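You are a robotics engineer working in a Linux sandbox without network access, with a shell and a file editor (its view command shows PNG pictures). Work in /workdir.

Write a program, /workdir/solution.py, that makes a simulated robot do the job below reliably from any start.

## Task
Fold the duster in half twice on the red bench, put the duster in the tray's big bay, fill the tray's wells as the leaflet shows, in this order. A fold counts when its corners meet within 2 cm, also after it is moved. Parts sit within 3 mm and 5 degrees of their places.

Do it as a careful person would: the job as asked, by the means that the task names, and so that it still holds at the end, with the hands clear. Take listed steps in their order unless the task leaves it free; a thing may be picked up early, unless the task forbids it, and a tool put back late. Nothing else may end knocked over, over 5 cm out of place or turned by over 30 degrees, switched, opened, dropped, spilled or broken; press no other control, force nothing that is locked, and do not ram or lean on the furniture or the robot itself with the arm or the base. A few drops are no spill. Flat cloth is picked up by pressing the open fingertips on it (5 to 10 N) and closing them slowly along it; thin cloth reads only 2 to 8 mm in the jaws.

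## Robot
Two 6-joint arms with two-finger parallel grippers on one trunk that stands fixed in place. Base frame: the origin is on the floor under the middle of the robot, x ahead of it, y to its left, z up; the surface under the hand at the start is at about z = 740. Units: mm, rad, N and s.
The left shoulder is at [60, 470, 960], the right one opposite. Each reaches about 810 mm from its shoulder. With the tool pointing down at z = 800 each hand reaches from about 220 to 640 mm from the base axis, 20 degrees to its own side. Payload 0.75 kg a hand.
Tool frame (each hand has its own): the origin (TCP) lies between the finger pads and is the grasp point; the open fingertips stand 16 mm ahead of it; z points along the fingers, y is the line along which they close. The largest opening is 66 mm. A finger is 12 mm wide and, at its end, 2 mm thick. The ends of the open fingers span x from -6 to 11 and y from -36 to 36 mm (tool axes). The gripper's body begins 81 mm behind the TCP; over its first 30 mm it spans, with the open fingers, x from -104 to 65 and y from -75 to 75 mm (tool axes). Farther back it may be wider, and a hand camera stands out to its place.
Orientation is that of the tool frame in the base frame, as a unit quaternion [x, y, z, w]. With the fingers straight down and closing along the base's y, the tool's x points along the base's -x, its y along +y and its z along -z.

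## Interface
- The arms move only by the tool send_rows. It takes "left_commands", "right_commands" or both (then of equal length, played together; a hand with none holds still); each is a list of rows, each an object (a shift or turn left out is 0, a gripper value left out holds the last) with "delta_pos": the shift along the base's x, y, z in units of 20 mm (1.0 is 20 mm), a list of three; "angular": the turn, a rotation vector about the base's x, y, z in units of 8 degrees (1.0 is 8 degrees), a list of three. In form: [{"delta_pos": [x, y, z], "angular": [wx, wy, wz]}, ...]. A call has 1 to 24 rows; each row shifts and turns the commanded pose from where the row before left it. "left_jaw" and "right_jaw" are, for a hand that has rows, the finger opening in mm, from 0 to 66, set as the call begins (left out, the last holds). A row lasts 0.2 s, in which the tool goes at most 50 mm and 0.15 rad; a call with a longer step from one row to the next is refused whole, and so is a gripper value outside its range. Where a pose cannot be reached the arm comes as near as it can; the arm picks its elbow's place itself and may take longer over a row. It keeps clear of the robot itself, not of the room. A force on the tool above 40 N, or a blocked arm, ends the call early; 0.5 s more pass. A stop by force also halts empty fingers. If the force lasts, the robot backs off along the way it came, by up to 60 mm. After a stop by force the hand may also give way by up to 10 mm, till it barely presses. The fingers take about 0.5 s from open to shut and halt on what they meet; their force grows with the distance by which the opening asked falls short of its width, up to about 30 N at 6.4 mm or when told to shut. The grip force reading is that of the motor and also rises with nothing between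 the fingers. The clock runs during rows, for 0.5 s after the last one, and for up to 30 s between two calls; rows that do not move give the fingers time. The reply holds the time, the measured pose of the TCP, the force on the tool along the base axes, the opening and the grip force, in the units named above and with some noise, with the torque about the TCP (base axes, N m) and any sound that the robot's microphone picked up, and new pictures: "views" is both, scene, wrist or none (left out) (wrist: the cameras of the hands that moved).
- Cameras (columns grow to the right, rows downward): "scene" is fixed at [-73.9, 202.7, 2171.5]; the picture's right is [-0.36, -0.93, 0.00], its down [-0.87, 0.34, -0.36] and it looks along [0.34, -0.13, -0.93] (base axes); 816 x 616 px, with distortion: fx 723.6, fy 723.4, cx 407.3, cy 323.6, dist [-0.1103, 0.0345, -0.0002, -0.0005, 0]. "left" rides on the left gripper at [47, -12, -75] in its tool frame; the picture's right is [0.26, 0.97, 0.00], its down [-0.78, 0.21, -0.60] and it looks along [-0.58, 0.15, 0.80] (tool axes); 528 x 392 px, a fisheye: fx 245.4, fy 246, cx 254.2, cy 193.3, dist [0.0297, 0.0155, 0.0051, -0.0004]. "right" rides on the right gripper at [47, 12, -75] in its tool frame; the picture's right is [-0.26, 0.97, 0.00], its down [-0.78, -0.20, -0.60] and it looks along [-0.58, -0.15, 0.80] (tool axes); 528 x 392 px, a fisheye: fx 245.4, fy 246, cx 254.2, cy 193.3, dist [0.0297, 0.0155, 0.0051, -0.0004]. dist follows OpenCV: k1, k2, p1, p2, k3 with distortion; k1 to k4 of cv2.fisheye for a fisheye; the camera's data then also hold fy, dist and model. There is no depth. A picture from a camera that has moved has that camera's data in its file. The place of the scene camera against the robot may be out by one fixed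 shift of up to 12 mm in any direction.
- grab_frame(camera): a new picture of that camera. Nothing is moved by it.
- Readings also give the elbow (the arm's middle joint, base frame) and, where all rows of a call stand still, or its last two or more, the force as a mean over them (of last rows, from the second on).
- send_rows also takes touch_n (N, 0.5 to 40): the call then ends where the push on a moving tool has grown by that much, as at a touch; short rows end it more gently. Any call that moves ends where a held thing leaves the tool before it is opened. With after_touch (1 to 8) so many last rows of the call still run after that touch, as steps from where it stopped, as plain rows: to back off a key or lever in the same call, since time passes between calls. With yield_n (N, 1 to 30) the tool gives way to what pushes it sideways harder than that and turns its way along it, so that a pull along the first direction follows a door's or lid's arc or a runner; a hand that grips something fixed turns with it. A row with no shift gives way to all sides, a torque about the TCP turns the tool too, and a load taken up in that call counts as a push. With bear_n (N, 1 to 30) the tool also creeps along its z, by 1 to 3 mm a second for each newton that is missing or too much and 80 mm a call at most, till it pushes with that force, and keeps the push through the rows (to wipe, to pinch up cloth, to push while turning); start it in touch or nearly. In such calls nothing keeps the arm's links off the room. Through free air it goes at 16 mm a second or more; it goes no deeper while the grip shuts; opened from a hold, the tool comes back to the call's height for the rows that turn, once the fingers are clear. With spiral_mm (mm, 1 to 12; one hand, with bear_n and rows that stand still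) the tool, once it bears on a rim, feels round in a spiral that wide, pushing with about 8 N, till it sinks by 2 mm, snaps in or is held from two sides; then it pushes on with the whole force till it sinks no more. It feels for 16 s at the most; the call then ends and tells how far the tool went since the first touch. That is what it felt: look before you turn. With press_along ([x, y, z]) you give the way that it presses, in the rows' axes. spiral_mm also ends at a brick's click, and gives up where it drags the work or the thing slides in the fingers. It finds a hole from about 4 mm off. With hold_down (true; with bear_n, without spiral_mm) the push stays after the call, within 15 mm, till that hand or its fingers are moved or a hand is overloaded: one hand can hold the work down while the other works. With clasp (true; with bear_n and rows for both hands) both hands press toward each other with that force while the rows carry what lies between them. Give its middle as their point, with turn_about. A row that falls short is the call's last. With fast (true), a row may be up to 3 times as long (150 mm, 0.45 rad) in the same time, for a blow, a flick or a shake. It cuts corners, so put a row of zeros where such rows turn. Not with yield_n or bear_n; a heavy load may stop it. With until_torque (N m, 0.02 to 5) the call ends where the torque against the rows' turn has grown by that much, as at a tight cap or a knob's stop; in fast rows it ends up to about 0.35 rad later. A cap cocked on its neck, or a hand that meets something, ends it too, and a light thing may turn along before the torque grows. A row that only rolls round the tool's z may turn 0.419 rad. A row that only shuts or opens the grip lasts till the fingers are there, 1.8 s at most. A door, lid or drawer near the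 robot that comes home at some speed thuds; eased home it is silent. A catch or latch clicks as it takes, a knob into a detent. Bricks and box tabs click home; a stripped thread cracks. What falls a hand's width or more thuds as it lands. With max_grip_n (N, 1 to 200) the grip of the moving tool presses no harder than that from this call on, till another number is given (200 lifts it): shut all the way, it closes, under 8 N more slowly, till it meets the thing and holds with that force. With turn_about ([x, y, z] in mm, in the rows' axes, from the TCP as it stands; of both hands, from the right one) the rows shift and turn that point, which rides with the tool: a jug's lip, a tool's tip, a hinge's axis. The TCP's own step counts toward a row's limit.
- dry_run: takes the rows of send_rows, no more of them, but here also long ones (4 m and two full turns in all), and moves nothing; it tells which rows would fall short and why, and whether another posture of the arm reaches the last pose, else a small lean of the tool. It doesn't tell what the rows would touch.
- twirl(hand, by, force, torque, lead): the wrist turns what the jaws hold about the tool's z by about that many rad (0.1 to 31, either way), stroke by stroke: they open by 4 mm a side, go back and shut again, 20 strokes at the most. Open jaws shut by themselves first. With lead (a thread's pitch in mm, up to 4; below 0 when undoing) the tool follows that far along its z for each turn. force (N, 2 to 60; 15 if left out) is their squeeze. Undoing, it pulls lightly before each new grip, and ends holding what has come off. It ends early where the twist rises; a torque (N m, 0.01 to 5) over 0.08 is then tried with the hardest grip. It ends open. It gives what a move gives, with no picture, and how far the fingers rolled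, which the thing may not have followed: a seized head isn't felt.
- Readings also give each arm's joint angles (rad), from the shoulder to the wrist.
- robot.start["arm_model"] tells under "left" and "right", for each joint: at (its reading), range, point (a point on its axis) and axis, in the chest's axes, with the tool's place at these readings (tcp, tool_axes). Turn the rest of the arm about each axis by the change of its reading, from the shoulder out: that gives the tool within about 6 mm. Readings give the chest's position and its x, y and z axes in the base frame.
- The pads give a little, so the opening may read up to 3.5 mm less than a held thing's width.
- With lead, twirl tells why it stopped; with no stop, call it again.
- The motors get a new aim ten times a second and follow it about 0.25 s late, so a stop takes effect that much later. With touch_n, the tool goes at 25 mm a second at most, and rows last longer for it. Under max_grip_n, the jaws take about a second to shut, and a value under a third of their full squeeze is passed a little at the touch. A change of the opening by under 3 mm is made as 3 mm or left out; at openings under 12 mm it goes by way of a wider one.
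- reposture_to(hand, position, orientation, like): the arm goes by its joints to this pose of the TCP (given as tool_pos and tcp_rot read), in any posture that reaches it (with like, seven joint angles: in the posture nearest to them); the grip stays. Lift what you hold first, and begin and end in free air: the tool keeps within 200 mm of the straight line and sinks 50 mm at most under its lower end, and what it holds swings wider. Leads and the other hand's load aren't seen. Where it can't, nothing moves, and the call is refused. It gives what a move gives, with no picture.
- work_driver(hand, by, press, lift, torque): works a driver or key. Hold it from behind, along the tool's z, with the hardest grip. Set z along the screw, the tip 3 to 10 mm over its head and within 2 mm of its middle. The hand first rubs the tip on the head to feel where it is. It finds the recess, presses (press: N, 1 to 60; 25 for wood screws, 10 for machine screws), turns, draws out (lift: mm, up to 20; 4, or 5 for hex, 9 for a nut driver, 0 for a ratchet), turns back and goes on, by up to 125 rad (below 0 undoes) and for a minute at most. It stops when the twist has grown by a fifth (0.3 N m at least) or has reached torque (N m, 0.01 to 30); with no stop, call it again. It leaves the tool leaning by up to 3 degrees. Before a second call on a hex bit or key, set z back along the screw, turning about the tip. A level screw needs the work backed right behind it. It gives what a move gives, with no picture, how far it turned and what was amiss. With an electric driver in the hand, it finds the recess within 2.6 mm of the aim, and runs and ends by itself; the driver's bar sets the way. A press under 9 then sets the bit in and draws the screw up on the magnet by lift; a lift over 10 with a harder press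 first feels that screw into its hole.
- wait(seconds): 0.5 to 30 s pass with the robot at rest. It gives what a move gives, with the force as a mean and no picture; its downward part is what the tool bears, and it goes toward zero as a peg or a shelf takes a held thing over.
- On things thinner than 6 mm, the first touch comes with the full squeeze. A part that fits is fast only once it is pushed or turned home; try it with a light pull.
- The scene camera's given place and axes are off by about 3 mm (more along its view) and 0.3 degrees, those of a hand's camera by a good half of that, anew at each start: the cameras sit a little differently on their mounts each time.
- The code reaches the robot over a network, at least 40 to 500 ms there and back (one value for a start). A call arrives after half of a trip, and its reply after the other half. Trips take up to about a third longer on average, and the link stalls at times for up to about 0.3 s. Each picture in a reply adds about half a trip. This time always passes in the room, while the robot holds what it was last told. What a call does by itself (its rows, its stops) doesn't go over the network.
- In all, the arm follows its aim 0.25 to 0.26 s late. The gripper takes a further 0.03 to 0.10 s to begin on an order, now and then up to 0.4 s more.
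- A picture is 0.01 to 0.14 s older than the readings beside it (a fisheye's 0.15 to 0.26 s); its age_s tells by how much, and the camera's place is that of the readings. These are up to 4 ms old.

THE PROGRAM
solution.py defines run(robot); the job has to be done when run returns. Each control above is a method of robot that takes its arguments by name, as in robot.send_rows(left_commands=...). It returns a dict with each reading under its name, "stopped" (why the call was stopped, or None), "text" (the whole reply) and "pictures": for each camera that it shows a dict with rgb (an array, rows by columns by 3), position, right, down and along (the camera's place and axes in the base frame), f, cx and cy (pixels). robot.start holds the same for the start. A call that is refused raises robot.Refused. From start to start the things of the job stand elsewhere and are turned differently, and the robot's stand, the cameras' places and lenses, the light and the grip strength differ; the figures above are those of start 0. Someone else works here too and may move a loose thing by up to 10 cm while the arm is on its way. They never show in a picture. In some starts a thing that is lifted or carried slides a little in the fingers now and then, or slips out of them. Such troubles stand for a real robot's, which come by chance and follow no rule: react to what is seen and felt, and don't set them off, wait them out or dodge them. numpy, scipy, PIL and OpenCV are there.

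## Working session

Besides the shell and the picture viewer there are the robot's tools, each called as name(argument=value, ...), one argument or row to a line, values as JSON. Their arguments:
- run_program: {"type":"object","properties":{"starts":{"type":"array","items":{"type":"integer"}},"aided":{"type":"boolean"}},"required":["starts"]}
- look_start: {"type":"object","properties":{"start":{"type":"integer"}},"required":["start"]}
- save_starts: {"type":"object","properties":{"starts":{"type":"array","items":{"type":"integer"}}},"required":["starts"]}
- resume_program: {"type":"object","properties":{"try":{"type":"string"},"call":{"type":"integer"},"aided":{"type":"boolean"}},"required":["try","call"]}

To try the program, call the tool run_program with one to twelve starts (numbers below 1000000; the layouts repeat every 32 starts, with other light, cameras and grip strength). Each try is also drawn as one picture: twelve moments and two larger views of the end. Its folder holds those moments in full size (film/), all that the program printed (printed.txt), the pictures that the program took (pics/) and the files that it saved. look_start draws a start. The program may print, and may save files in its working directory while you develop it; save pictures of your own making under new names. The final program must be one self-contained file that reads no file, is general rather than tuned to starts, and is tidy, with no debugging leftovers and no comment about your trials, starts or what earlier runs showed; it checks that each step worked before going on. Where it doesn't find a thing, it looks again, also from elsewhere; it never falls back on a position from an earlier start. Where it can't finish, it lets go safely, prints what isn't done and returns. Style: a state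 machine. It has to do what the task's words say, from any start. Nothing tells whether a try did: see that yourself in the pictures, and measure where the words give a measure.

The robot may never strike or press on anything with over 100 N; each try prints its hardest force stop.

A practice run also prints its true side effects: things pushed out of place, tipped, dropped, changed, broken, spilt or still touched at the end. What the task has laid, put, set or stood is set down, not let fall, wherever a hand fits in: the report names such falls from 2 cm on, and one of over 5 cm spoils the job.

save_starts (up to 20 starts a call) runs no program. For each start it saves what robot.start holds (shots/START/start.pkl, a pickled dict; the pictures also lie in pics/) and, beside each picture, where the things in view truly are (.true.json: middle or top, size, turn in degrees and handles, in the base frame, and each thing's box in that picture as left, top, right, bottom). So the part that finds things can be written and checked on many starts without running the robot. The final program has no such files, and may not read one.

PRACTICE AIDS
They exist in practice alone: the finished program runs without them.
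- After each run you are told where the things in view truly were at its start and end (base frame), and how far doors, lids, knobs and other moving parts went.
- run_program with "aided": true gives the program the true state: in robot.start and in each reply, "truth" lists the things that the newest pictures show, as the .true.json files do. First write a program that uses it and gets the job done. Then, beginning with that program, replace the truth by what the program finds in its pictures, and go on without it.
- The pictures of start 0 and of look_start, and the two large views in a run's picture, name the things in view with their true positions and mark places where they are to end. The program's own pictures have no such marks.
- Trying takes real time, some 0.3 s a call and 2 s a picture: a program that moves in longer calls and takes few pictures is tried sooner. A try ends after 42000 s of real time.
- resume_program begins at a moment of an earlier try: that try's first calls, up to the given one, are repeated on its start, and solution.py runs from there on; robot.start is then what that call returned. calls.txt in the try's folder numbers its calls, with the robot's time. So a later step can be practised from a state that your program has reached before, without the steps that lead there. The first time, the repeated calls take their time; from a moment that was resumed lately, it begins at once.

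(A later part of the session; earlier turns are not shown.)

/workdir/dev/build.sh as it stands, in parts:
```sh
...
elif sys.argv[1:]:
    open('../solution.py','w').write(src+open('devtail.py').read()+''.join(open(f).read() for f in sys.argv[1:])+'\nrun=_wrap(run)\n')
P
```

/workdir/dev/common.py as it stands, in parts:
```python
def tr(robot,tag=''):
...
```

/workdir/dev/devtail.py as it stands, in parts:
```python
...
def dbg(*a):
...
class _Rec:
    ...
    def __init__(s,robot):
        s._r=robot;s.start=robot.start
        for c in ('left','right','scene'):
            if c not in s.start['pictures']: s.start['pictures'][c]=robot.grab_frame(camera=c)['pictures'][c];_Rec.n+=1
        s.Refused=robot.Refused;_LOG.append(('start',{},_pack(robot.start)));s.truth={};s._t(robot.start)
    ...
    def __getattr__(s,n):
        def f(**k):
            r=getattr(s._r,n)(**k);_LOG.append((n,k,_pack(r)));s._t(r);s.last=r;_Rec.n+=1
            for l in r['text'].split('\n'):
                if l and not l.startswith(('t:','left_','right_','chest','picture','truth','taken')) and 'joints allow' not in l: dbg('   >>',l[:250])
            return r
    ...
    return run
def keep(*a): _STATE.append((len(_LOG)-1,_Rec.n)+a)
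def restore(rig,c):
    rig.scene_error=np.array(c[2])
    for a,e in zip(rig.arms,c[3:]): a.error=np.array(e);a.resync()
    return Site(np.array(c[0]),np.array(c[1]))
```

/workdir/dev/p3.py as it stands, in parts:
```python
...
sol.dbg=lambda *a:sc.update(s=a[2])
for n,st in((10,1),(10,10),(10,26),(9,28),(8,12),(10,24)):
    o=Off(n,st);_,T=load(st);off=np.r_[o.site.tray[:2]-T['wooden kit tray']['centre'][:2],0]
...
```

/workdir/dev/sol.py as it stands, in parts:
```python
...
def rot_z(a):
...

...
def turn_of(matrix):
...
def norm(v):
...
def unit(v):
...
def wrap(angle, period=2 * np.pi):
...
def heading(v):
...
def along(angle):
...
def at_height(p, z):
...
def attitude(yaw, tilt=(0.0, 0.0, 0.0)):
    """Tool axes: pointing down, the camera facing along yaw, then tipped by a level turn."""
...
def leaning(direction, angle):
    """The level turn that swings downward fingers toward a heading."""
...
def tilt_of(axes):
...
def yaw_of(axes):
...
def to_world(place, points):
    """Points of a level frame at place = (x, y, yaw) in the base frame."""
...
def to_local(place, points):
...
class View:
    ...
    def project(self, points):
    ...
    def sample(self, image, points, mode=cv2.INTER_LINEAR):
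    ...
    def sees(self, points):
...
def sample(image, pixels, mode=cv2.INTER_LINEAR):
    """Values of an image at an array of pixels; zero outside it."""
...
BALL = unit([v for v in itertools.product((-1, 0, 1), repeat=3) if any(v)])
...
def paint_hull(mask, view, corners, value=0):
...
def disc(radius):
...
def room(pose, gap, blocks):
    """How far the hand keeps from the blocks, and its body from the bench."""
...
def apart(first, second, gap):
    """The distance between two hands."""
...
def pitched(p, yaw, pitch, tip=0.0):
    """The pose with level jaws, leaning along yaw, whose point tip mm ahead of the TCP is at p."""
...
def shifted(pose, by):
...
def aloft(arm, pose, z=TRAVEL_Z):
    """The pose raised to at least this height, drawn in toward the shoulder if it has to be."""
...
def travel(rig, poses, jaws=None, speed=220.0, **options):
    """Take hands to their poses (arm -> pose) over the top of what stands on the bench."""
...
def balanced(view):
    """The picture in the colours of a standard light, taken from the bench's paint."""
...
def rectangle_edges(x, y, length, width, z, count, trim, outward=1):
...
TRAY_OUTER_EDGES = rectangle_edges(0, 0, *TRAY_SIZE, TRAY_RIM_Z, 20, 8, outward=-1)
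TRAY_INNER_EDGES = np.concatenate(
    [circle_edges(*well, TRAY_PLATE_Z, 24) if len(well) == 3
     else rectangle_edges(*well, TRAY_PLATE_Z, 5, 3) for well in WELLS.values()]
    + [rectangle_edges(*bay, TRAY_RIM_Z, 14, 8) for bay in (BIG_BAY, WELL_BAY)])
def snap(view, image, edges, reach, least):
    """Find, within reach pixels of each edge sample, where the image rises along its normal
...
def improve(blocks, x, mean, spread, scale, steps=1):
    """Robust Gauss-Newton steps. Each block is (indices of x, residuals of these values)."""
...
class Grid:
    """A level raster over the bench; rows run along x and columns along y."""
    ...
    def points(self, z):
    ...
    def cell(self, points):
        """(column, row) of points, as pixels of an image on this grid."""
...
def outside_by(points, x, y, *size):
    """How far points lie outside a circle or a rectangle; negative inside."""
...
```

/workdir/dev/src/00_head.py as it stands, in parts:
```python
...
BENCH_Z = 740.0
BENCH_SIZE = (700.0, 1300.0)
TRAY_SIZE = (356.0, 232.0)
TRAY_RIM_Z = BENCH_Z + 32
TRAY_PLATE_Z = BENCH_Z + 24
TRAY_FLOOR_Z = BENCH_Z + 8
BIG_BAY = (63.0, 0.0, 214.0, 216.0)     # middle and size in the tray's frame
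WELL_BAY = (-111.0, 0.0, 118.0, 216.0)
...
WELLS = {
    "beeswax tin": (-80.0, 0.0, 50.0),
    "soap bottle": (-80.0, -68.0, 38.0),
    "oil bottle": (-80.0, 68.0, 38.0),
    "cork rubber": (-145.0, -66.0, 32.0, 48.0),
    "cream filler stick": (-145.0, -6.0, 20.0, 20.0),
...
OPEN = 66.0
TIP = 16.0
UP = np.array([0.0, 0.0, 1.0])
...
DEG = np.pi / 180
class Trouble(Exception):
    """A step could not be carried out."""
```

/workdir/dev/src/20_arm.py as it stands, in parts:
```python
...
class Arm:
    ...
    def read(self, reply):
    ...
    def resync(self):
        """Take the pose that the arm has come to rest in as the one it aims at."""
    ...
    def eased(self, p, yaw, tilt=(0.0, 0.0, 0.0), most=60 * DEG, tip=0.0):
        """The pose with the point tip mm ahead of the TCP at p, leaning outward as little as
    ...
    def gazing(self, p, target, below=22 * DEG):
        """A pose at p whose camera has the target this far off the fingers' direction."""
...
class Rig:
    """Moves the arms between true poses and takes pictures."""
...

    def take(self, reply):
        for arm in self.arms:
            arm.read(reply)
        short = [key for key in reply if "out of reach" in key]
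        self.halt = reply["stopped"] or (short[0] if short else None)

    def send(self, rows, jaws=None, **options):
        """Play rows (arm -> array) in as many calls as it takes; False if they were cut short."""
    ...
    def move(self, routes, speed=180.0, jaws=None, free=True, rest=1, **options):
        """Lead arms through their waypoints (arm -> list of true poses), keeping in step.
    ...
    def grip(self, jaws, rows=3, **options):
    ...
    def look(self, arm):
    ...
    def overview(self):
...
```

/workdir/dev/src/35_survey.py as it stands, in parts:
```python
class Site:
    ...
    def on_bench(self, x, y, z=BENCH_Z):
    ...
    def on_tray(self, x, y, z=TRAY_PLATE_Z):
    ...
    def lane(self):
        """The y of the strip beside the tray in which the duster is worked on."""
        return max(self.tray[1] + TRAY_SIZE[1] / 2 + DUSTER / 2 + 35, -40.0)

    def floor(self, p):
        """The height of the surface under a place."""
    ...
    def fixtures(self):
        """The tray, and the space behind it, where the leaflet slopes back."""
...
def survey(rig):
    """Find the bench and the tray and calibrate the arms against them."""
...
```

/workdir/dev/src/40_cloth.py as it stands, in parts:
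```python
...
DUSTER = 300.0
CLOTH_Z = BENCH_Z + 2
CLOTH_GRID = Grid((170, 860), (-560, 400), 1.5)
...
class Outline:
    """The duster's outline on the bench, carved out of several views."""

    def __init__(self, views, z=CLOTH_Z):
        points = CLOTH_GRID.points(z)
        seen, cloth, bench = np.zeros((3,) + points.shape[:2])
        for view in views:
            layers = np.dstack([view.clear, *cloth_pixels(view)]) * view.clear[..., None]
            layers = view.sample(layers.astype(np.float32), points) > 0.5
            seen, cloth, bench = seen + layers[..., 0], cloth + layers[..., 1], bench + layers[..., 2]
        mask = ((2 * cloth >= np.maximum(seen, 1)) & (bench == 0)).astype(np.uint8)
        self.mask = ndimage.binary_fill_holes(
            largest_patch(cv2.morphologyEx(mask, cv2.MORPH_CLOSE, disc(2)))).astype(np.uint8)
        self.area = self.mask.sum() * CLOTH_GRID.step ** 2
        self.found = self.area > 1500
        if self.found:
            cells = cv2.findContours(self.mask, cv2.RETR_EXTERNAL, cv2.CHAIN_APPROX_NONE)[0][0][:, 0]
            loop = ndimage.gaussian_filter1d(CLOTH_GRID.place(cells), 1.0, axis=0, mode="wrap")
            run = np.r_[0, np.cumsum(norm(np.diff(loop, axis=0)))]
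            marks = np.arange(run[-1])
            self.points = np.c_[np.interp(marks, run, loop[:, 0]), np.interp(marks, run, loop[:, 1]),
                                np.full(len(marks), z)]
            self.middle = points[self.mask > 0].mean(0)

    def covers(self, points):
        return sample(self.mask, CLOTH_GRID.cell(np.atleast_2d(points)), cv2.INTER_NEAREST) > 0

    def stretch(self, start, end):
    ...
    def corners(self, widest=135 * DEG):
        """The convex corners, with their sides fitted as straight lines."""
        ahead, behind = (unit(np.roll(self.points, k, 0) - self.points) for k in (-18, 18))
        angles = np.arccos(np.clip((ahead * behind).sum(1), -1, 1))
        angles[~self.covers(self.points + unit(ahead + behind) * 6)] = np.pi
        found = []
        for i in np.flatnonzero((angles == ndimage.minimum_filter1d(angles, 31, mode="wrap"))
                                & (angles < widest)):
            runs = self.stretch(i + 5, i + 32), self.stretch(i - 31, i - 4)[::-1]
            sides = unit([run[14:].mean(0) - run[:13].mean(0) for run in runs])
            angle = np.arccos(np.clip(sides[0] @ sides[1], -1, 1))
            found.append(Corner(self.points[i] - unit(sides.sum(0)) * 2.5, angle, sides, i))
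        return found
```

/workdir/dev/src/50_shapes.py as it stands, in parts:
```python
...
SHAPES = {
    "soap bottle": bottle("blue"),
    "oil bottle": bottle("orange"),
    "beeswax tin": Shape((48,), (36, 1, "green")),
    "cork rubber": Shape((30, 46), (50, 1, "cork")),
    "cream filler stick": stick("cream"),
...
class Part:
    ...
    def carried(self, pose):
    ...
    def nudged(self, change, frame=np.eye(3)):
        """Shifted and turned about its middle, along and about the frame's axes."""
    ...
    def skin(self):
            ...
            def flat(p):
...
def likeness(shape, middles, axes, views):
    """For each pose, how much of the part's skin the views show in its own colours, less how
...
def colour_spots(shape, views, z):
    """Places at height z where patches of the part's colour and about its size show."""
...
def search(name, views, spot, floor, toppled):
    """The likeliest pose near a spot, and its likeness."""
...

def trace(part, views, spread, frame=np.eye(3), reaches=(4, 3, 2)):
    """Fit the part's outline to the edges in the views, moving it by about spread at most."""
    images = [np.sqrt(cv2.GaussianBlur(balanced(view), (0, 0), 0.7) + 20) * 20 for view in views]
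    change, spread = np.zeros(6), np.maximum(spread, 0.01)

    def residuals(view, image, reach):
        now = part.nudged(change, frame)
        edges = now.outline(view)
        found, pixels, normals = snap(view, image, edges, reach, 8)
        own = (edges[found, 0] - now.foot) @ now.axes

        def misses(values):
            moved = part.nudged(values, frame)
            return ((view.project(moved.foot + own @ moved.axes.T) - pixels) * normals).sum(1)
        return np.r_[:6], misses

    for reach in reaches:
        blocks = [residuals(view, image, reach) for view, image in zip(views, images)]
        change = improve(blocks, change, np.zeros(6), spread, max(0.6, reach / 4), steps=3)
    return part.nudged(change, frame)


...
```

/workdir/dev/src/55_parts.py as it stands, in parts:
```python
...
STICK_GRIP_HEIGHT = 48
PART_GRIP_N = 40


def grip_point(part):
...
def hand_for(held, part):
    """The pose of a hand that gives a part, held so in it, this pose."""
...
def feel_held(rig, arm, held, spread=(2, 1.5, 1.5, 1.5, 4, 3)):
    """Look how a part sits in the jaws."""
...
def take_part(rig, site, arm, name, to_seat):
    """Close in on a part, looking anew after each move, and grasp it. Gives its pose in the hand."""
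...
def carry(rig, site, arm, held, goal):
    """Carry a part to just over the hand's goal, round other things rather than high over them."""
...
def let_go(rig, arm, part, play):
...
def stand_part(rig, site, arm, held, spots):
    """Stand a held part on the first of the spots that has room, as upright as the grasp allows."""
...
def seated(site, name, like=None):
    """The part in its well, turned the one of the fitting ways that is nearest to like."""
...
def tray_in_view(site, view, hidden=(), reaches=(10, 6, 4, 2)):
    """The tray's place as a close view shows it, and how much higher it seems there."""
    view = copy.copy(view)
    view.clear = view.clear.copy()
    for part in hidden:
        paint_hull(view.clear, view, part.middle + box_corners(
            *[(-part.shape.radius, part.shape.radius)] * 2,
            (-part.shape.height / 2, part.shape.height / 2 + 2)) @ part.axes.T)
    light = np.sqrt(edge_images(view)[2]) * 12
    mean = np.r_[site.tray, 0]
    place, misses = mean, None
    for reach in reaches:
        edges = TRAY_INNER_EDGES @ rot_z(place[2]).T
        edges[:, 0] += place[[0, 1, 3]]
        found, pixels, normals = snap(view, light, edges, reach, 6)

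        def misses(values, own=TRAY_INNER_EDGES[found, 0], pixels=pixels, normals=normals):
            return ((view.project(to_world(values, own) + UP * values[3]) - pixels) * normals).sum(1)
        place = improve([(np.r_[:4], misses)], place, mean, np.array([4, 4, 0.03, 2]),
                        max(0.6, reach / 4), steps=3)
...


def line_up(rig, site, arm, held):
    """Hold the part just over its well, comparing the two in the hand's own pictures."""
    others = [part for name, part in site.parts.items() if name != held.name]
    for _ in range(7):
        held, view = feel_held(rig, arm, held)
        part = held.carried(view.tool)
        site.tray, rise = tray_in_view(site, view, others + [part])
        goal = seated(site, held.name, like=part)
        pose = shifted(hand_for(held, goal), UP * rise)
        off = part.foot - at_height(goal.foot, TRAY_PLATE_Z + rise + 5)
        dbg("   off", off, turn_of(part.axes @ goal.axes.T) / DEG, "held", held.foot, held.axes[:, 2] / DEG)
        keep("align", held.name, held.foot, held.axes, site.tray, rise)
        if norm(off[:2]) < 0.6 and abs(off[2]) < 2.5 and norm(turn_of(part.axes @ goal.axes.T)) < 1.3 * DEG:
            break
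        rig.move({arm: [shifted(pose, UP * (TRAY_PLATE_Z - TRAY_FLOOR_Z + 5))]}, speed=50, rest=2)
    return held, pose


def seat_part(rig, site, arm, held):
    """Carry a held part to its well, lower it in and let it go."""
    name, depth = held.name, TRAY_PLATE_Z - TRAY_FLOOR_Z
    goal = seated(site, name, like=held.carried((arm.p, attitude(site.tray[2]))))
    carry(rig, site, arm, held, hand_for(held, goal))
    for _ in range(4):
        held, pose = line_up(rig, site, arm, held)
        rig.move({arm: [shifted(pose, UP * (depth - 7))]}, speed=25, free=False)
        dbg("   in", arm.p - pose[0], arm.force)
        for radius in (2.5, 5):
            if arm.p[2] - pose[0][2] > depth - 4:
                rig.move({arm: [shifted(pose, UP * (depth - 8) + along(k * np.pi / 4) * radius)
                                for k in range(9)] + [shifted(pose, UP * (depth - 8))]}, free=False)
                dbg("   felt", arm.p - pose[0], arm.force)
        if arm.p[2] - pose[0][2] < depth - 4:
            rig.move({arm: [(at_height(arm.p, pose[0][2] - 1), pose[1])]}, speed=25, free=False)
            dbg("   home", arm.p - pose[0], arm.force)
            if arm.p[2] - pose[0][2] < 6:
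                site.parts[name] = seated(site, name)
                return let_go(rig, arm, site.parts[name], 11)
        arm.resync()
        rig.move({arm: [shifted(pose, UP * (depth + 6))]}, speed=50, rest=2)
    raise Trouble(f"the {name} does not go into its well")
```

```bash
cd /workdir/dev && python3 - <<'E'
s=open('src/50_shapes.py').read()
a=s.index('def trace(')
s=s[:a]+'''def edge_colours(view):
    if "edges" not in view.maps:
        view.maps["edges"] = np.sqrt(cv2.GaussianBlur(balanced(view), (0, 0), 0.7) + 20) * 20
    return view.maps["edges"]


def trace(part, views, spread, frame=np.eye(3), reaches=(5, 3, 2)):
    """Fit the part's outline to the edges in the views, moving it by about spread at most."""
    change, spread = np.zeros(6), np.maximum(spread, 0.01)

    def residuals(view, reach):
        now = part.nudged(change, frame)
        edges = now.outline(view)
        found, pixels, normals = snap(view, edge_colours(view), edges, reach, 8)
        own = (edges[found, 0] - now.foot) @ now.axes

        def misses(values):
            moved = part.nudged(values, frame)
            return ((view.project(moved.foot + own @ moved.axes.T) - pixels) * normals).sum(1)
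        return np.r_[:6], misses

    for reach in reaches:
        change = improve([residuals(view, reach) for view in views], change, np.zeros(6), spread,
                         max(0.6, reach / 4), steps=3)
    return part.nudged(change, frame)


def support(part, views):
    """The share of the part's outline that lies on edges in the views."""
    on, seen = 0, 1
    for view in views:
        edges = part.outline(view)
        found, pixels, _ = snap(view, edge_colours(view), edges, 3, 8)
        on += np.exp(-0.5 * (norm(view.project(edges[found, 0]) - pixels) / 0.8) ** 2).sum()
        seen += view.sees(edges[:, 0]).sum()
    return on / seen


def find_part(name, views, site, near=None):
    """The part as the views show it, upright or fallen over, or None."""
    shape = SHAPES[name]
    spots = colour_spots(shape, views, BENCH_Z + shape.height * 0.5)
    spots = spots[outside_by(to_local(site.bench, spots), 0, 0, *BENCH_SIZE) < 0]
    starts = [] if near is None else [near]
    if len(spots):
        spots = spots[np.argsort(-likeness(shape, spots, np.tile(np.eye(3), (len(spots), 1, 1)), views))]
    while len(spots) and len(starts) < 6:
        starts.append(spots[0])
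        spots = spots[norm(spots - spots[0]) > 25]
    score, part = 0.4, None
    for toppled, spot in itertools.product((False, True), starts):
        if score < 0.68:
            other = search(name, views, spot, site.floor(spot), toppled)
            if other[0] - 0.06 * toppled > score:
                score, part = other[0] - 0.06 * toppled, other[1]
    if part is None:
        dbg("find", name, 0.0, "nothing")
        return None
    views = sorted((view for view in views if view.sees(part.skin()).mean() > 0.5),
                   key=lambda view: norm(view.position - part.middle) / view.focal[0])[:3]
    swings = (0,) if shape.round or part.lean > 0.1 else (-30, -15, 0, 15, 30, 45)
    part = max((trace(part.nudged(np.r_[0, 0, 0, 0, 0, swing]), views, (4, 4, 0, 0, 0, 12),
                      reaches=(9, 5, 3, 2)) for swing in swings), key=lambda fit: support(fit, views))
    dbg("find", name, score, support(part, views), part.foot, round(part.lean / DEG), round(heading(part.axes[:, 1]) / DEG))
    return part
'''
open('src/50_shapes.py','w').write(s)

s=open('src/55_parts.py').read()
a=s.index('        paint_hull(view.clear, view, part.middle');b=s.index('    light = np.sqrt')
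s=s[:a]+'''        if view.sees(part.skin()).any():
            outline = view.project(part.outline(view)[:, 0]).astype(np.int32)
            cv2.fillConvexPoly(view.clear, cv2.convexHull(outline), 0)
    view.clear = cv2.erode(view.clear, disc(3))
    model = np.r_[TRAY_INNER_EDGES, rectangle_edges(0, 0, *TRAY_SIZE, TRAY_RIM_Z, 40, 5, outward=-1)]
'''+s[b:]
s=s.replace("edges = TRAY_INNER_EDGES @","edges = model @").replace("own=TRAY_INNER_EDGES[found, 0]","own=model[found, 0]")
a=s.index('def line_up(')
s=s[:a]+'''def line_up(rig, site, arm, held):
    """Bring the part down to just over its well, comparing the two in the hand's pictures.

    Each step goes downward, since the joints' friction spoils a step that turns back.
    Gives the part's pose in the hand, and the hand's pose with the part home.
    """
    others = [part for name, part in site.parts.items() if name != held.name]
    for height in (9, 6, 3.5, 1.5, None):
        held, view = feel_held(rig, arm, held)
        part = held.carried(view.tool)
        site.tray, rise = tray_in_view(site, view, others + [part])
        goal = seated(site, held.name, like=part)
        pose = shifted(hand_for(held, goal), UP * rise)
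        off = part.foot - at_height(goal.foot, TRAY_PLATE_Z + rise)
        dbg("   off", off, turn_of(part.axes @ goal.axes.T) / DEG, "held", held.foot, held.axes[:, 2] / DEG, rise)
        if height is None or (norm(off[:2]) < 1.2 and off[2] < 5
                              and norm(turn_of(part.axes @ goal.axes.T)) < 2 * DEG):
            return held, pose
        rig.move({arm: [shifted(pose, UP * (WELL_DEPTH + height))]}, speed=50, rest=2)


def seat_part(rig, site, arm, held):
    """Carry a held part to its well, lower it in and let it go."""
    name = held.name
    goal = seated(site, name, like=held.carried((arm.p, attitude(site.tray[2]))))
    carry(rig, site, arm, held, hand_for(held, goal))
    for _ in range(10):
        held, pose = line_up(rig, site, arm, held)
        rig.move({arm: [shifted(pose, UP * (WELL_DEPTH - 7))]}, speed=25, free=False)
        dbg("   in", arm.p - pose[0], arm.force)
        if arm.p[2] - pose[0][2] > WELL_DEPTH - 3.5:
            rig.send({arm: np.zeros((3, 6))}, bear_n=5, spiral_mm=4)
            arm.resync()
            dbg("   felt", arm.p - pose[0], arm.force)
        if arm.p[2] - pose[0][2] < WELL_DEPTH - 3.5:
            rig.move({arm: [(at_height(arm.aim[0], pose[0][2] - 1), pose[1])]}, speed=25, free=False)
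            dbg("   home", arm.p - pose[0], arm.force)
            if arm.p[2] - pose[0][2] < 6:
                site.parts[name] = seated(site, name)
                return let_go(rig, arm, site.parts[name], 11)
        rig.move({arm: [shifted(pose, UP * (WELL_DEPTH + 16))]}, speed=50, rest=2)
    raise Trouble(f"the {name} does not go into its well")
'''
s=s.replace("PART_GRIP_N = 40\n","PART_GRIP_N = 40\nWELL_DEPTH = TRAY_PLATE_Z - TRAY_FLOOR_Z\n")
open('src/55_parts.py','w').write(s)

s=open('src/35_survey.py').read()
s=s.replace("return max(self.tray[1] + TRAY_SIZE[1] / 2 + DUSTER / 2 + 35, -40.0)","""edge = to_world(self.tray, TRAY_OUTER_EDGES[:, 0])[:, 1].max()
        return float(np.clip(edge + DUSTER / 2 + 55, -20, 100))""")
open('src/35_survey.py','w').write(s)

s=open('src/40_cloth.py').read()
s=s.replace("def __init__(self, views, z=CLOTH_Z):","def __init__(self, views, site, z=CLOTH_Z):")
s=s.replace('''        mask = ((2 * cloth >= np.maximum(seen, 1)) & (bench == 0)).astype(np.uint8)
''','''        self.bare = (bench > 0).astype(np.uint8)
        mask = ((2 * cloth >= np.maximum(seen, 1)) & (bench == 0)
                & (outside_by(to_local(site.tray, points), *WELL_BAY) > 0)).astype(np.uint8)
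''')
s=s.replace('''        self.found = self.area > 1500
        if self.found:
''','''        if self.area < 1000:
            raise Trouble("the duster is not in view")
''')
a=s.index("            cells = cv2.findContours");b=s.index("    def covers")
s=s[:a]+''.join(l[4:] if l.strip() else l for l in s[a:b].splitlines(True))+s[b:]
s=s.replace('''        return found
''','''        return found

    def is_free(self, corner):
        """Whether the bare bench shows round a corner, so that no shadow of the robot cuts it."""
        around = corner.point + 10 * np.array([-corner.inward, *-corner.sides])
        return sample(self.bare, CLOTH_GRID.cell(around), cv2.INTER_NEAREST).sum() >= 2

    def corner_near(self, point, inward, within):
        """The free corner that faces this way and lies nearest to a point, or None."""
        corners = [corner for corner in self.corners() if self.is_free(corner)
                   and corner.inward @ inward > 0.6 and norm((corner.point - point)[:2]) < within]
        return min(corners, key=lambda corner: norm(corner.point - point), default=None)

    def sides(self, length, slack):
        """Pairs of square corners with a straight edge of about this length between them, each
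        as (fault, left, right) for someone who looks across that edge onto the duster."""
        found = []
        for left, right in itertools.permutations(self.corners(), 2):
            way = unit(left.point - right.point)
            across = np.cross(way, UP)
            edge = np.linspace(left.point, right.point, 12)[1:-1]
            skews = [np.arccos(np.clip(corner.inward @ unit(across + way * sign), -1, 1))
                     for corner, sign in ((left, -1), (right, 1))]
            fault = max(abs(norm(left.point - right.point) - length) / slack, max(skews) / (28 * DEG),
                        *(abs(corner.angle - 85 * DEG) / (30 * DEG) for corner in (left, right)))
            if (fault < 1 and self.covers(edge + across * 30).all()
                    and self.covers(edge - across * 25).sum() < 2):
                found.append((fault, left, right))
        return sorted(found, key=lambda side: side[0])

    def box(self):
        """The short and the long side of the smallest rectangle round it."""
        return sorted(cv2.minAreaRect(np.float32(self.points[:, :2]))[1])


def see_duster(rig, site, target=None, z=CLOTH_Z):
    """Look at the duster with both hands, then from above with the arms out of the way."""
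    target = np.array([site.front + 190, site.lane, z]) if target is None else target
    travel(rig, {arm: arm.gazing((min(target[0], 430), site.lane + arm.side * 210, 1080), target,
                                 below=14 * DEG) for arm in rig.arms},
           jaws=dict.fromkeys(rig.arms, OPEN))
    views = [rig.look(arm) for arm in rig.arms]
    travel(rig, {arm: arm.rest for arm in rig.arms})
    outline = Outline(views + [rig.overview()], site, z)
    dbg("see", outline.area / DUSTER ** 2, np.array(outline.box()), [(*k.point[:2].astype(int).tolist(), round(k.angle / DEG)) for k in outline.corners()])
    keep("outline", outline)
    return outline
''')
open('src/40_cloth.py','w').write(s)

s=open('devtail.py').read()
s=s.replace("def keep(*a): _STATE.append((len(_LOG)-1,_Rec.n)+a)",'''def keep(*a):
    if a[0] in('outline','truth'):
        d=_Rec.me.truth.get('duster');C=None
        if d:
            C=np.array(d['own_corners']);D=norm(C[:,None]-C)[np.triu_indices(4,1)]
            dbg('   TRUTH',a[1] if a[0]=='truth' else '',C.astype(int).tolist(),d.get('lies_open'),D[D<70].round(),{k:v for k,v in d.items() if k not in('name','centre','corners','top_z','own_corners','lies_open','box')} or '')
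        if a[0]=='outline': a=('outline',a[1].points,[(k.point,k.angle) for k in a[1].corners()],C)
    _STATE.append((len(_LOG)-1,_Rec.n)+a)''').replace("s._r=robot;","_Rec.me=s;s._r=robot;").replace("and 'joints allow' not in l","and 'joints allow' not in l and 'stops so far' not in l")
open('devtail.py','w').write(s)
E
cat > src/45_fold.py <<'E'
# ---------------------------------------------------------------- handling the duster

PINCH_DEPTH = 20.0      # how far inside a corner the fingertips meet
PINCH_PRESS = 10.0      # how far the aim lies under the bench for a press of about 8 N
PLY = 0.85              # what one thickness of cloth adds to the jaws' reading
HANDS_APART = 18.0


def tip_of(arm):
    return arm.p + arm.axes[:, 2] * TIP


def pinch_poses(arm, site, point, ridge, gap, price=lambda yaw: 0.0):
    """(cost, pose) of the poses whose open fingertips both touch the bench at a point, the best
    first: upright, and shutting across the heading ridge."""
    found, point = [], at_height(point, BENCH_Z + 1)
    for yaw, pitch in itertools.product(ridge + np.arange(0, 360, 12) * DEG,
                                        np.arange(-28, 50, 7) * DEG):
        cost = 2 * wrap(yaw - ridge, np.pi) ** 2 + 0.5 * abs(pitch) + price(yaw)
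        pose = pitched(point, yaw, pitch, TIP)
        if cost < 6 and room(pose, gap, site.blocks()) > 5 and arm.reaches(*pose):
            found.append((cost, pose))
    return sorted(found, key=lambda choice: choice[0])


def check_holding(arms, plies=1):
    for arm in arms:
        if arm.gap < (plies - 0.5) * PLY:
            raise Trouble(f"the {arm.name} hand does not hold the duster")


def pinch(rig, site, poses, corners, gap, plies=1):
    """Pinch up the duster at poses (arm -> pose), following corners (arm -> corner) as a close
    look shows them. Gives where each corner lay from the fingertips, in the hand's heading."""
    hovers = {arm: aloft(arm, shifted(pose, UP * 50), 0) for arm, pose in poses.items()}
    travel(rig, hovers, jaws=dict.fromkeys(poses, OPEN))
    poses, spots = dict(poses), {}
    for arm, pose in poses.items():
        outline = Outline([rig.look(arm)], site)
        spots[arm] = pose[0] + pose[1][:, 2] * TIP
        if arm in corners:
            corner = outline.corner_near(corners[arm].point, corners[arm].inward, 30)
            dbg("   close look", arm.name, corner and (corner.point - corners[arm].point, round(corner.angle / DEG)))
            spots[arm] = (corner or corners[arm]).point
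            poses[arm] = pose = shifted(pose, spots[arm] - corners[arm].point)
        if not outline.covers(pose[0] + pose[1][:, 2] * TIP + BALL * 6).any():
            raise Trouble("the duster is not where it was")
    rig.move({arm: [shifted(pose, UP * 18)] for arm, pose in poses.items()},
             jaws=dict.fromkeys(poses, gap))
    rig.move({arm: [shifted(pose, -UP * PINCH_PRESS)] for arm, pose in poses.items()},
             speed=50, free=False)
    offsets = {arm: at_height(spots[arm] - tip_of(arm), 0) @ rot_z(yaw_of(arm.axes)) for arm in poses}
    dbg("   pressed", [(a.name, round(yaw_of(a.axes) / DEG), round(norm(tilt_of(a.axes)) / DEG), a.p - p[0], a.force, offsets[a]) for a, p in poses.items()])
    rig.grip(dict.fromkeys(poses, 0), rows=6, max_grip_n=40)
    rig.move({arm: [shifted(pose, UP * 20)] for arm, pose in poses.items()}, speed=80)
    dbg("   pinched", [arm.gap for arm in poses], [rig.look(arm) and "" for arm in poses])
    keep("truth", "pinched")
    check_holding(poses, plies)
    return offsets


class Hold:
    """Both hands holding an edge of the duster, with their headings when it runs along y."""

    def __init__(self, rig, site, span, yaws, offsets=None):
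        self.rig, self.site, self.span, self.yaws, self.offsets = rig, site, span, yaws, offsets

    def poses(self, tips, swing=0.0):
        """Poses with the fingertips at tips, leaning apart and off the robot as they must."""
        toward = heading(tips[self.rig.left] - tips[self.rig.right])
        blocks = self.site.fixtures()
        for lean, back in sorted(itertools.product(np.arange(0, 46, 7.5) * DEG,
                                                   np.arange(0, 31, 10) * DEG), key=sum):
            poses = {}
            for arm in self.rig.arms:
                bearing = arm.bearing(tips[arm])
                yaw = bearing + np.clip(wrap(self.yaws[arm] + swing - bearing), -2.7, 2.7)
                away = heading(along(bearing) - along(toward) * arm.side * 1.2)
                poses[arm] = arm.eased(tips[arm], yaw, leaning(away, lean) + leaning(np.pi, back),
                                       tip=TIP)
            if (all(pose and room(pose, 25, blocks) > 3 for pose in poses.values())
                    and apart(*poses.values(), 25) > HANDS_APART):
                return poses
        raise Trouble("the hands have no room to hold the duster there")

    def go(self, *steps, speed=100.0, rest=1):
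        done = self.rig.move({arm: [step[arm] for step in steps] for arm in self.rig.arms},
                             speed, rest=rest)
        check_holding(self.rig.arms)
        if not done:
            raise Trouble(f"the duster could not be moved: {self.rig.halt}")

    def at(self, x, y, z, swing=0.0, slack=0.0):
        half = along(swing + np.pi / 2) * (self.span - slack) / 2
        return self.poses({arm: np.array([x, y, z]) + half * arm.side for arm in self.rig.arms}, swing)

    def lift(self, length, y):
        """Raise the edge till the duster hangs, turning it to run along y."""
        left, right = (tip_of(arm) for arm in self.rig.arms)
        start, swing = (left + right) / 2, wrap(heading(left - right) - np.pi / 2)
        end = np.array([self.site.front + 110, y, BENCH_Z + length + 30])
        slack = max(self.span - norm(left - right), 0)
        self.go(*(self.at(*(start + (end - start) * [share, share, rise]), swing * (1 - turned),
                          slack * (1 - turned))
                  for share, rise, turned in ((0.35, 0.35, 0), (0.8, 0.75, 0.15), (1, 1, 0.4),
                                              (1, 1, 0.7), (1, 1, 1))), speed=120)

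    def draw_on(self, length, y, inset):
        """Let the duster hang in front of the bench and draw it on over the edge, which smooths
        it, till its free end lies inset from that edge."""
        front = self.site.front
        self.go(self.at(front - 28, y, BENCH_Z + length + 35), rest=3)
        self.go(self.at(front - 28, y, BENCH_Z + length - 80), self.at(front + 90, y, BENCH_Z + 80),
                self.at(front + length + inset - 15, y, BENCH_Z + 50), speed=90)

    def release(self, arms):
        self.rig.grip(dict.fromkeys(arms, 24), rows=4)
        self.rig.move({arm: [aloft(arm, shifted(arm.aim, UP * 45), 0)] for arm in arms}, speed=90, rest=2)

    def lay_down(self):
        self.go(self.poses({arm: at_height(tip_of(arm) + [12, 0, 0], BENCH_Z + 14)
                            for arm in self.rig.arms}), speed=60)
        self.release(self.rig.arms)

    def over(self, corners, back, height):
        """Poses that hold the pinched corners over those on the bench, drawn back along x."""
        swing = wrap(heading(corners[self.rig.left] - corners[self.rig.right]) - np.pi / 2)
        tips = {arm: at_height(corners[arm] - rot_z(self.yaws[arm] + swing) @ self.offsets[arm]
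                               + along(swing) * back, BENCH_Z + height) for arm in self.rig.arms}
        excess = tips[self.rig.left] - tips[self.rig.right]
        excess = unit(excess) * max(norm(excess) - self.span - 4, 0) / 2
        return self.poses({arm: tip - excess * arm.side for arm, tip in tips.items()}, swing)

    def free_corners(self, expected, within):
        """The corners of the end that lies on the bench, as the hands over it see them."""
        views = {arm: self.rig.look(arm) for arm in self.rig.arms}
        found = {}
        for arm in self.rig.arms:
            for chosen in ([views[arm]], list(views.values())):
                found[arm] = found.get(arm) or Outline(chosen, self.site).corner_near(
                    expected[arm], along(-arm.side * np.pi / 4), within)
        dbg("   free corners", [k and (k.point, round(k.angle / DEG)) for k in found.values()])
        keep("truth", "free")
        return found if all(found.values()) else None

    def fold_back(self, width, y, inset):
        """Bring the held corners back onto the free ones; False if these don't lie flat."""
        rig = self.rig
        ends = {arm: np.array([self.site.front + inset, y + arm.side * width / 2, CLOTH_Z])
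                for arm in rig.arms}
        self.go(*(self.over(ends, *step) for step in ((220, 90), (130, 110), (50, 85))), rest=2)
        corners = self.free_corners(ends, 70)
        if (not corners or abs(norm(corners[rig.left].point - corners[rig.right].point) - width) > 22
                or max(corner.angle for corner in corners.values()) > 115 * DEG):
            return False
        ends = {arm: corner.point for arm, corner in corners.items()}
        self.go(self.over(ends, 25, 40), speed=80, rest=2)
        corners = self.free_corners(ends, 20) or corners
        ends = {arm: corner.point for arm, corner in corners.items()}
        self.go(self.over(ends, 0, 20), speed=50)
        self.go(self.over(ends, 0, 4), speed=40)
        dbg("   placed", [tip_of(arm) for arm in rig.arms], [round(norm(tilt_of(arm.axes)) / DEG) for arm in rig.arms], [rig.look(arm) and "" for arm in rig.arms])
        keep("truth", "placed")
        self.release(rig.arms)
        dbg("   released", [rig.look(arm) and "" for arm in rig.arms])
        keep("truth", "released")
        return True


def plan_hold(rig, site, side, gap):
    """(cost, poses, yaws) for taking a side by its two corners, or None."""
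    fault, *corners = side
    swing = wrap(heading(corners[0].point - corners[1].point) - np.pi / 2)
    if abs(swing) > 125 * DEG:
        return None
    choices = [pinch_poses(arm, site, corner.point + corner.inward * PINCH_DEPTH,
                           heading(corner.inward), gap,
                           lambda yaw: 1.5 * (abs(wrap(yaw - swing + arm.side * 0.5)) > 1.4))[:70]
               for arm, corner in zip(rig.arms, corners)]
    for (a, left), (b, right) in sorted(itertools.product(*choices), key=lambda c: c[0][0] + c[1][0]):
        if apart(left, right, OPEN) > HANDS_APART:
            poses = {rig.left: left, rig.right: right}
            return a + b + 3 * fault, poses, {arm: yaw_of(poses[arm][1]) - swing for arm in poses}
    return None


def take_side(rig, site, sides, gap, plies):
    """Pinch the handiest of the sides by its corners; None if the hands can take none."""
    plans = [(plan, side) for side in sides[:4] if (plan := plan_hold(rig, site, side, gap))]
    if not plans:
        return None
    (cost, poses, yaws), side = min(plans, key=lambda choice: choice[0][0])
    dbg("take side", len(sides), len(plans), cost, side[0], side[1].point, side[2].point)
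    offsets = pinch(rig, site, poses, dict(zip(rig.arms, side[1:])), gap, plies)
    return Hold(rig, site, norm(tip_of(rig.left) - tip_of(rig.right)), yaws, offsets)


def fold(hold, width):
    """Fold a held duster in half; False if it had to be laid down unfolded."""
    site = hold.site
    inset = max(30, 305 - site.front)
    hold.lift(DUSTER, site.lane)
    for _ in range(2):
        hold.draw_on(DUSTER, site.lane, inset)
        if hold.fold_back(width, site.lane, inset):
            return True
        hold.lift(DUSTER, site.lane)
    hold.draw_on(DUSTER, site.lane, inset)
    hold.lay_down()
    return False


def edge_spots(outline):
    """Places just inside the outline, a hand's width from a corner: (fault, point, inward)."""
    spots = []
    for corner, sign in itertools.product(outline.corners(), (1, -1)):
        run = outline.stretch(corner.index + sign * 75 - 15, corner.index + sign * 75 + 15)
        point, way = run.mean(0), unit(run[-1] - run[0])
        inward = np.cross(UP, way) * (1 if outline.covers(point + np.cross(UP, way) * 8)[0] else -1)
        bend = abs(unit(point - corner.point) @ inward) + (75 - norm(point - corner.point)) / 30
        spots.append((bend + abs(corner.angle - 85 * DEG), point + inward * 12, inward))
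    return spots


def pinch_nearest_corner(rig, site, arm, middle):
    """Have a hand pinch the corner of the duster that lies nearest to the robot."""
    travel(rig, {arm: arm.gazing(middle + [-10, arm.side * 150, 210], middle, below=12 * DEG)},
           jaws={arm: OPEN})
    outline = Outline([rig.look(arm), rig.overview()], site)
    keep("outline", outline)
    corner = min(filter(outline.is_free, outline.corners()), key=lambda c: c.point[0], default=None)
    other = rig.other(arm)
    poses = corner and pinch_poses(arm, site, corner.point + corner.inward * PINCH_DEPTH,
                                   heading(corner.inward), 44,
                                   lambda yaw: 1.0 * (along(yaw) @ corner.inward < 0))
    pose = next((pose for _, pose in poses or [] if apart(pose, other.aim, OPEN) > 30), None)
    if pose is None:
        raise Trouble("no corner of the duster trails within reach")
    dbg("nearest corner", corner.point, corner.angle / DEG)
    pinch(rig, site, {arm: pose}, {arm: corner}, 44)


def shake_out(rig, site, outline, attempt):
    """Open a heaped duster.

    Hung from a point beside one corner, it trails the opposite corner. Stretched between these
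    two it falls in a lopsided fold that bares a third corner, next to the second.
    """
    front, y = site.front, site.lane
    spots = sorted(edge_spots(outline), key=lambda spot: spot[0] + (spot[1][1] - y) / 400)
    for _, point, inward in spots[attempt % 3:] + spots:
        first = rig.right if point[1] < y + 40 else rig.left
        poses = pinch_poses(first, site, point, heading(inward), 40)
        if poses:
            break
    else:
        raise Trouble("the duster lies out of reach")
    dbg("first grip", first.name, point)
    pinch(rig, site, {first: poses[0][1]}, {}, 40)
    second, yaw = rig.other(first), yaw_of(first.axes)

    def dangle(x, y, z):
        return first.eased(np.array([x, y, z]), yaw, most=80 * DEG, tip=TIP)

    lane = y + first.side * 50
    reach = max(front, 270) + 300
    route = [dangle(min(outline.middle[0], 480), (outline.middle[1] + point[1]) / 2, BENCH_Z + 240),
             dangle(front + 60, lane, BENCH_Z + 420), dangle(front - 50, lane, BENCH_Z + 420),
             dangle(front - 35, lane, BENCH_Z + 290), dangle(front + 120, lane, BENCH_Z + 240),
             dangle(reach, lane + first.side * 60, BENCH_Z + 230)]
    if not all(route) or not rig.move({first: route}, speed=110):
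        raise Trouble("the duster could not be lifted")
    check_holding([first])
    pinch_nearest_corner(rig, site, second, np.array([front + 110, lane, CLOTH_Z]))
    hold = Hold(rig, site, min(norm(tip_of(first) - tip_of(second)) + 25, 350),
                {first: yaw, second: -second.side * np.pi / 2})
    hold.lift(245, y + 15)
    hold.draw_on(245, y + 15, max(40, 320 - front))
    hold.release([first])
    pinch_nearest_corner(rig, site, first, np.array([front + 110, y, CLOTH_Z]))
    hold = Hold(rig, site, min(norm(tip_of(first) - tip_of(second)) + 5, DUSTER - 30),
                {arm: -arm.side * 80 * DEG for arm in rig.arms})
    hold.lift(DUSTER, y)
    hold.draw_on(DUSTER, y, max(30, 295 - front))
    hold.lay_down()


def stow(rig, site, corner):
    """Take the folded duster by its four corners and draw it into the big bay."""
    arm = rig.right
    poses = pinch_poses(arm, site, corner.point + corner.inward * 26, heading(corner.inward), OPEN,
                        lambda yaw: 0.5 * (along(yaw) @ corner.inward < 0))
    if not poses:
        raise Trouble("the folded duster lies out of reach")
    pinch(rig, site, {arm: poses[0][1]}, {arm: corner}, OPEN, plies=4)
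    way = along(site.tray[2] - np.pi / 4)
    yaw = yaw_of(arm.axes) + heading(-way) - heading(corner.inward)
    end = site.on_tray(*BIG_BAY[:2], TRAY_FLOOR_Z) + way * 88
    start = tip_of(arm) + corner.inward * 70
    route = [arm.eased(at_height(start, BENCH_Z + 250), yaw_of(arm.axes), tip=TIP)] + [
        arm.eased(end - way * back + UP * height, yaw, tip=TIP)
        for back, height in ((260, 245), (170, 185), (90, 115), (25, 55), (0, 14))]
    if not all(route) or not rig.move({arm: route}, speed=100):
        raise Trouble("the duster could not be carried to the tray")
    check_holding([arm])
    dbg("   in bay", rig.look(arm) and arm.gap)
    keep("truth", "in bay")
    rig.grip({arm: 30}, rows=4)
    rig.move({arm: [aloft(arm, shifted(arm.aim, UP * 60), 0)]}, speed=80)
E
python3 - <<'E'
s=open('/workdir/dev/src/20_arm.py').read()
s=s.replace('''    def take(self, reply):''','''    def other(self, arm):
        return self.left if arm is self.right else self.right

    def take(self, reply):''')
open('/workdir/dev/src/20_arm.py','w').write(s)
E
cat > exp7.py <<'E'

def clear_lane(g,site,o):
    L=g.left
    def inway(p,m=0): return (p[0]<site.front+420+m and p[1]<site.lane+240+m) or norm((o.points-p)[:,:2]).min()<80+m
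    for n in sorted(WELLS,key=lambda n:-site.parts[n].foot[1]):
        p=site.parts[n].foot
        if not inway(p): continue
        spots=Grid((site.front+60,760),(100,site.bench[1]+600),20).points(BENCH_Z).reshape(-1,3)
        spots=sorted([s for s in spots if not inway(s,25) and 280<norm((s-L.shoulder)[:2])<660],key=lambda s:norm(s-p))
        stand_part(g,site,L,take_part(g,site,L,n,False),spots)
def cloth(g,site,o):
    shakes=0
    for k in range(5):
        hold=take_side(g,site,o.sides(DUSTER-5,25),44,1) if o.area>.6*DUSTER**2 else None
        ok=hold and fold(hold,DUSTER)
        if not hold: shake_out(g,site,o,shakes);shakes+=1
        o=see_duster(g,site)
        if ok: break
    else: return
    second(g,site,o)
def second(g,site,o):
    hold=take_side(g,site,o.sides(DUSTER/2,30),56,3)
    dbg('FOLD2',fold(hold,DUSTER/2));o=see_duster(g,site)
    C=tr(g.robot).mean(0)
    stow(g,site,min(o.corners(),key=lambda k:norm(k.point-C)))
    see_duster(g,site,site.on_tray(63,0),755)
def run(robot):
    g=Rig(robot);L,R=g.arms
    site,views=survey(g)
    for n in WELLS: site.parts[n]=find_part(n,views,site)
    o=see_duster(g,site,site.on_bench(-100,-20))
    clear_lane(g,site,o);travel(g,{L:L.rest})
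    cloth(g,site,o)
E
./build.sh common.py exp7.py; sed -i 's/((10,1),(10,10),(10,26),(9,28),(8,12),(10,24))/((13,5),(13,31),(10,10),(8,12))/' p3.py; python3 p3.py
```

```text
5 3.1s soap 0.70 (0.7 -0.5 ) oil  0.75 (0.8 -0.8 ) bees 0.71 (2.1 -1.5 ) cork 0.86 (1.6 -0.7 0) crea 0.67 (-0.3 -0.8 1) red  0.80 (1.4 -0.5 1) blac 0.67 (0.6 -1.0 -6)
31 3.3s soap 0.73 (-3.9 2.6 ) oil  0.71 (-5.7 -1.9 ) bees 0.79 (-4.2 -0.9 ) cork 0.76 (-4.1 1.0 -0) crea 0.62 (-4.6 -3.1 2) red  0.78 (-5.0 2.7 6) blac 0.65 (-4.2 -0.0 3)
10 3.2s soap 0.69 (-1.6 -0.7 ) oil  0.64 (1.3 -0.4 ) bees 0.86 (-0.8 0.7 ) cork 0.88 (-0.8 0.5 -2) crea 0.74 (-1.7 -0.3 -1) red  0.86 (-0.8 -0.6 -2) blac 0.61 (0.6 -0.1 4)
12 2.9s soap 0.65 (2.8 -1.0 ) oil  0.72 (0.6 -1.1 ) bees 0.87 (1.0 -0.3 ) cork 0.91 (2.6 0.4 1) crea 0.73 (1.0 0.0 -5) red  0.87 (1.1 -1.0 -7) blac 0.60 (1.3 -0.3 2)
```

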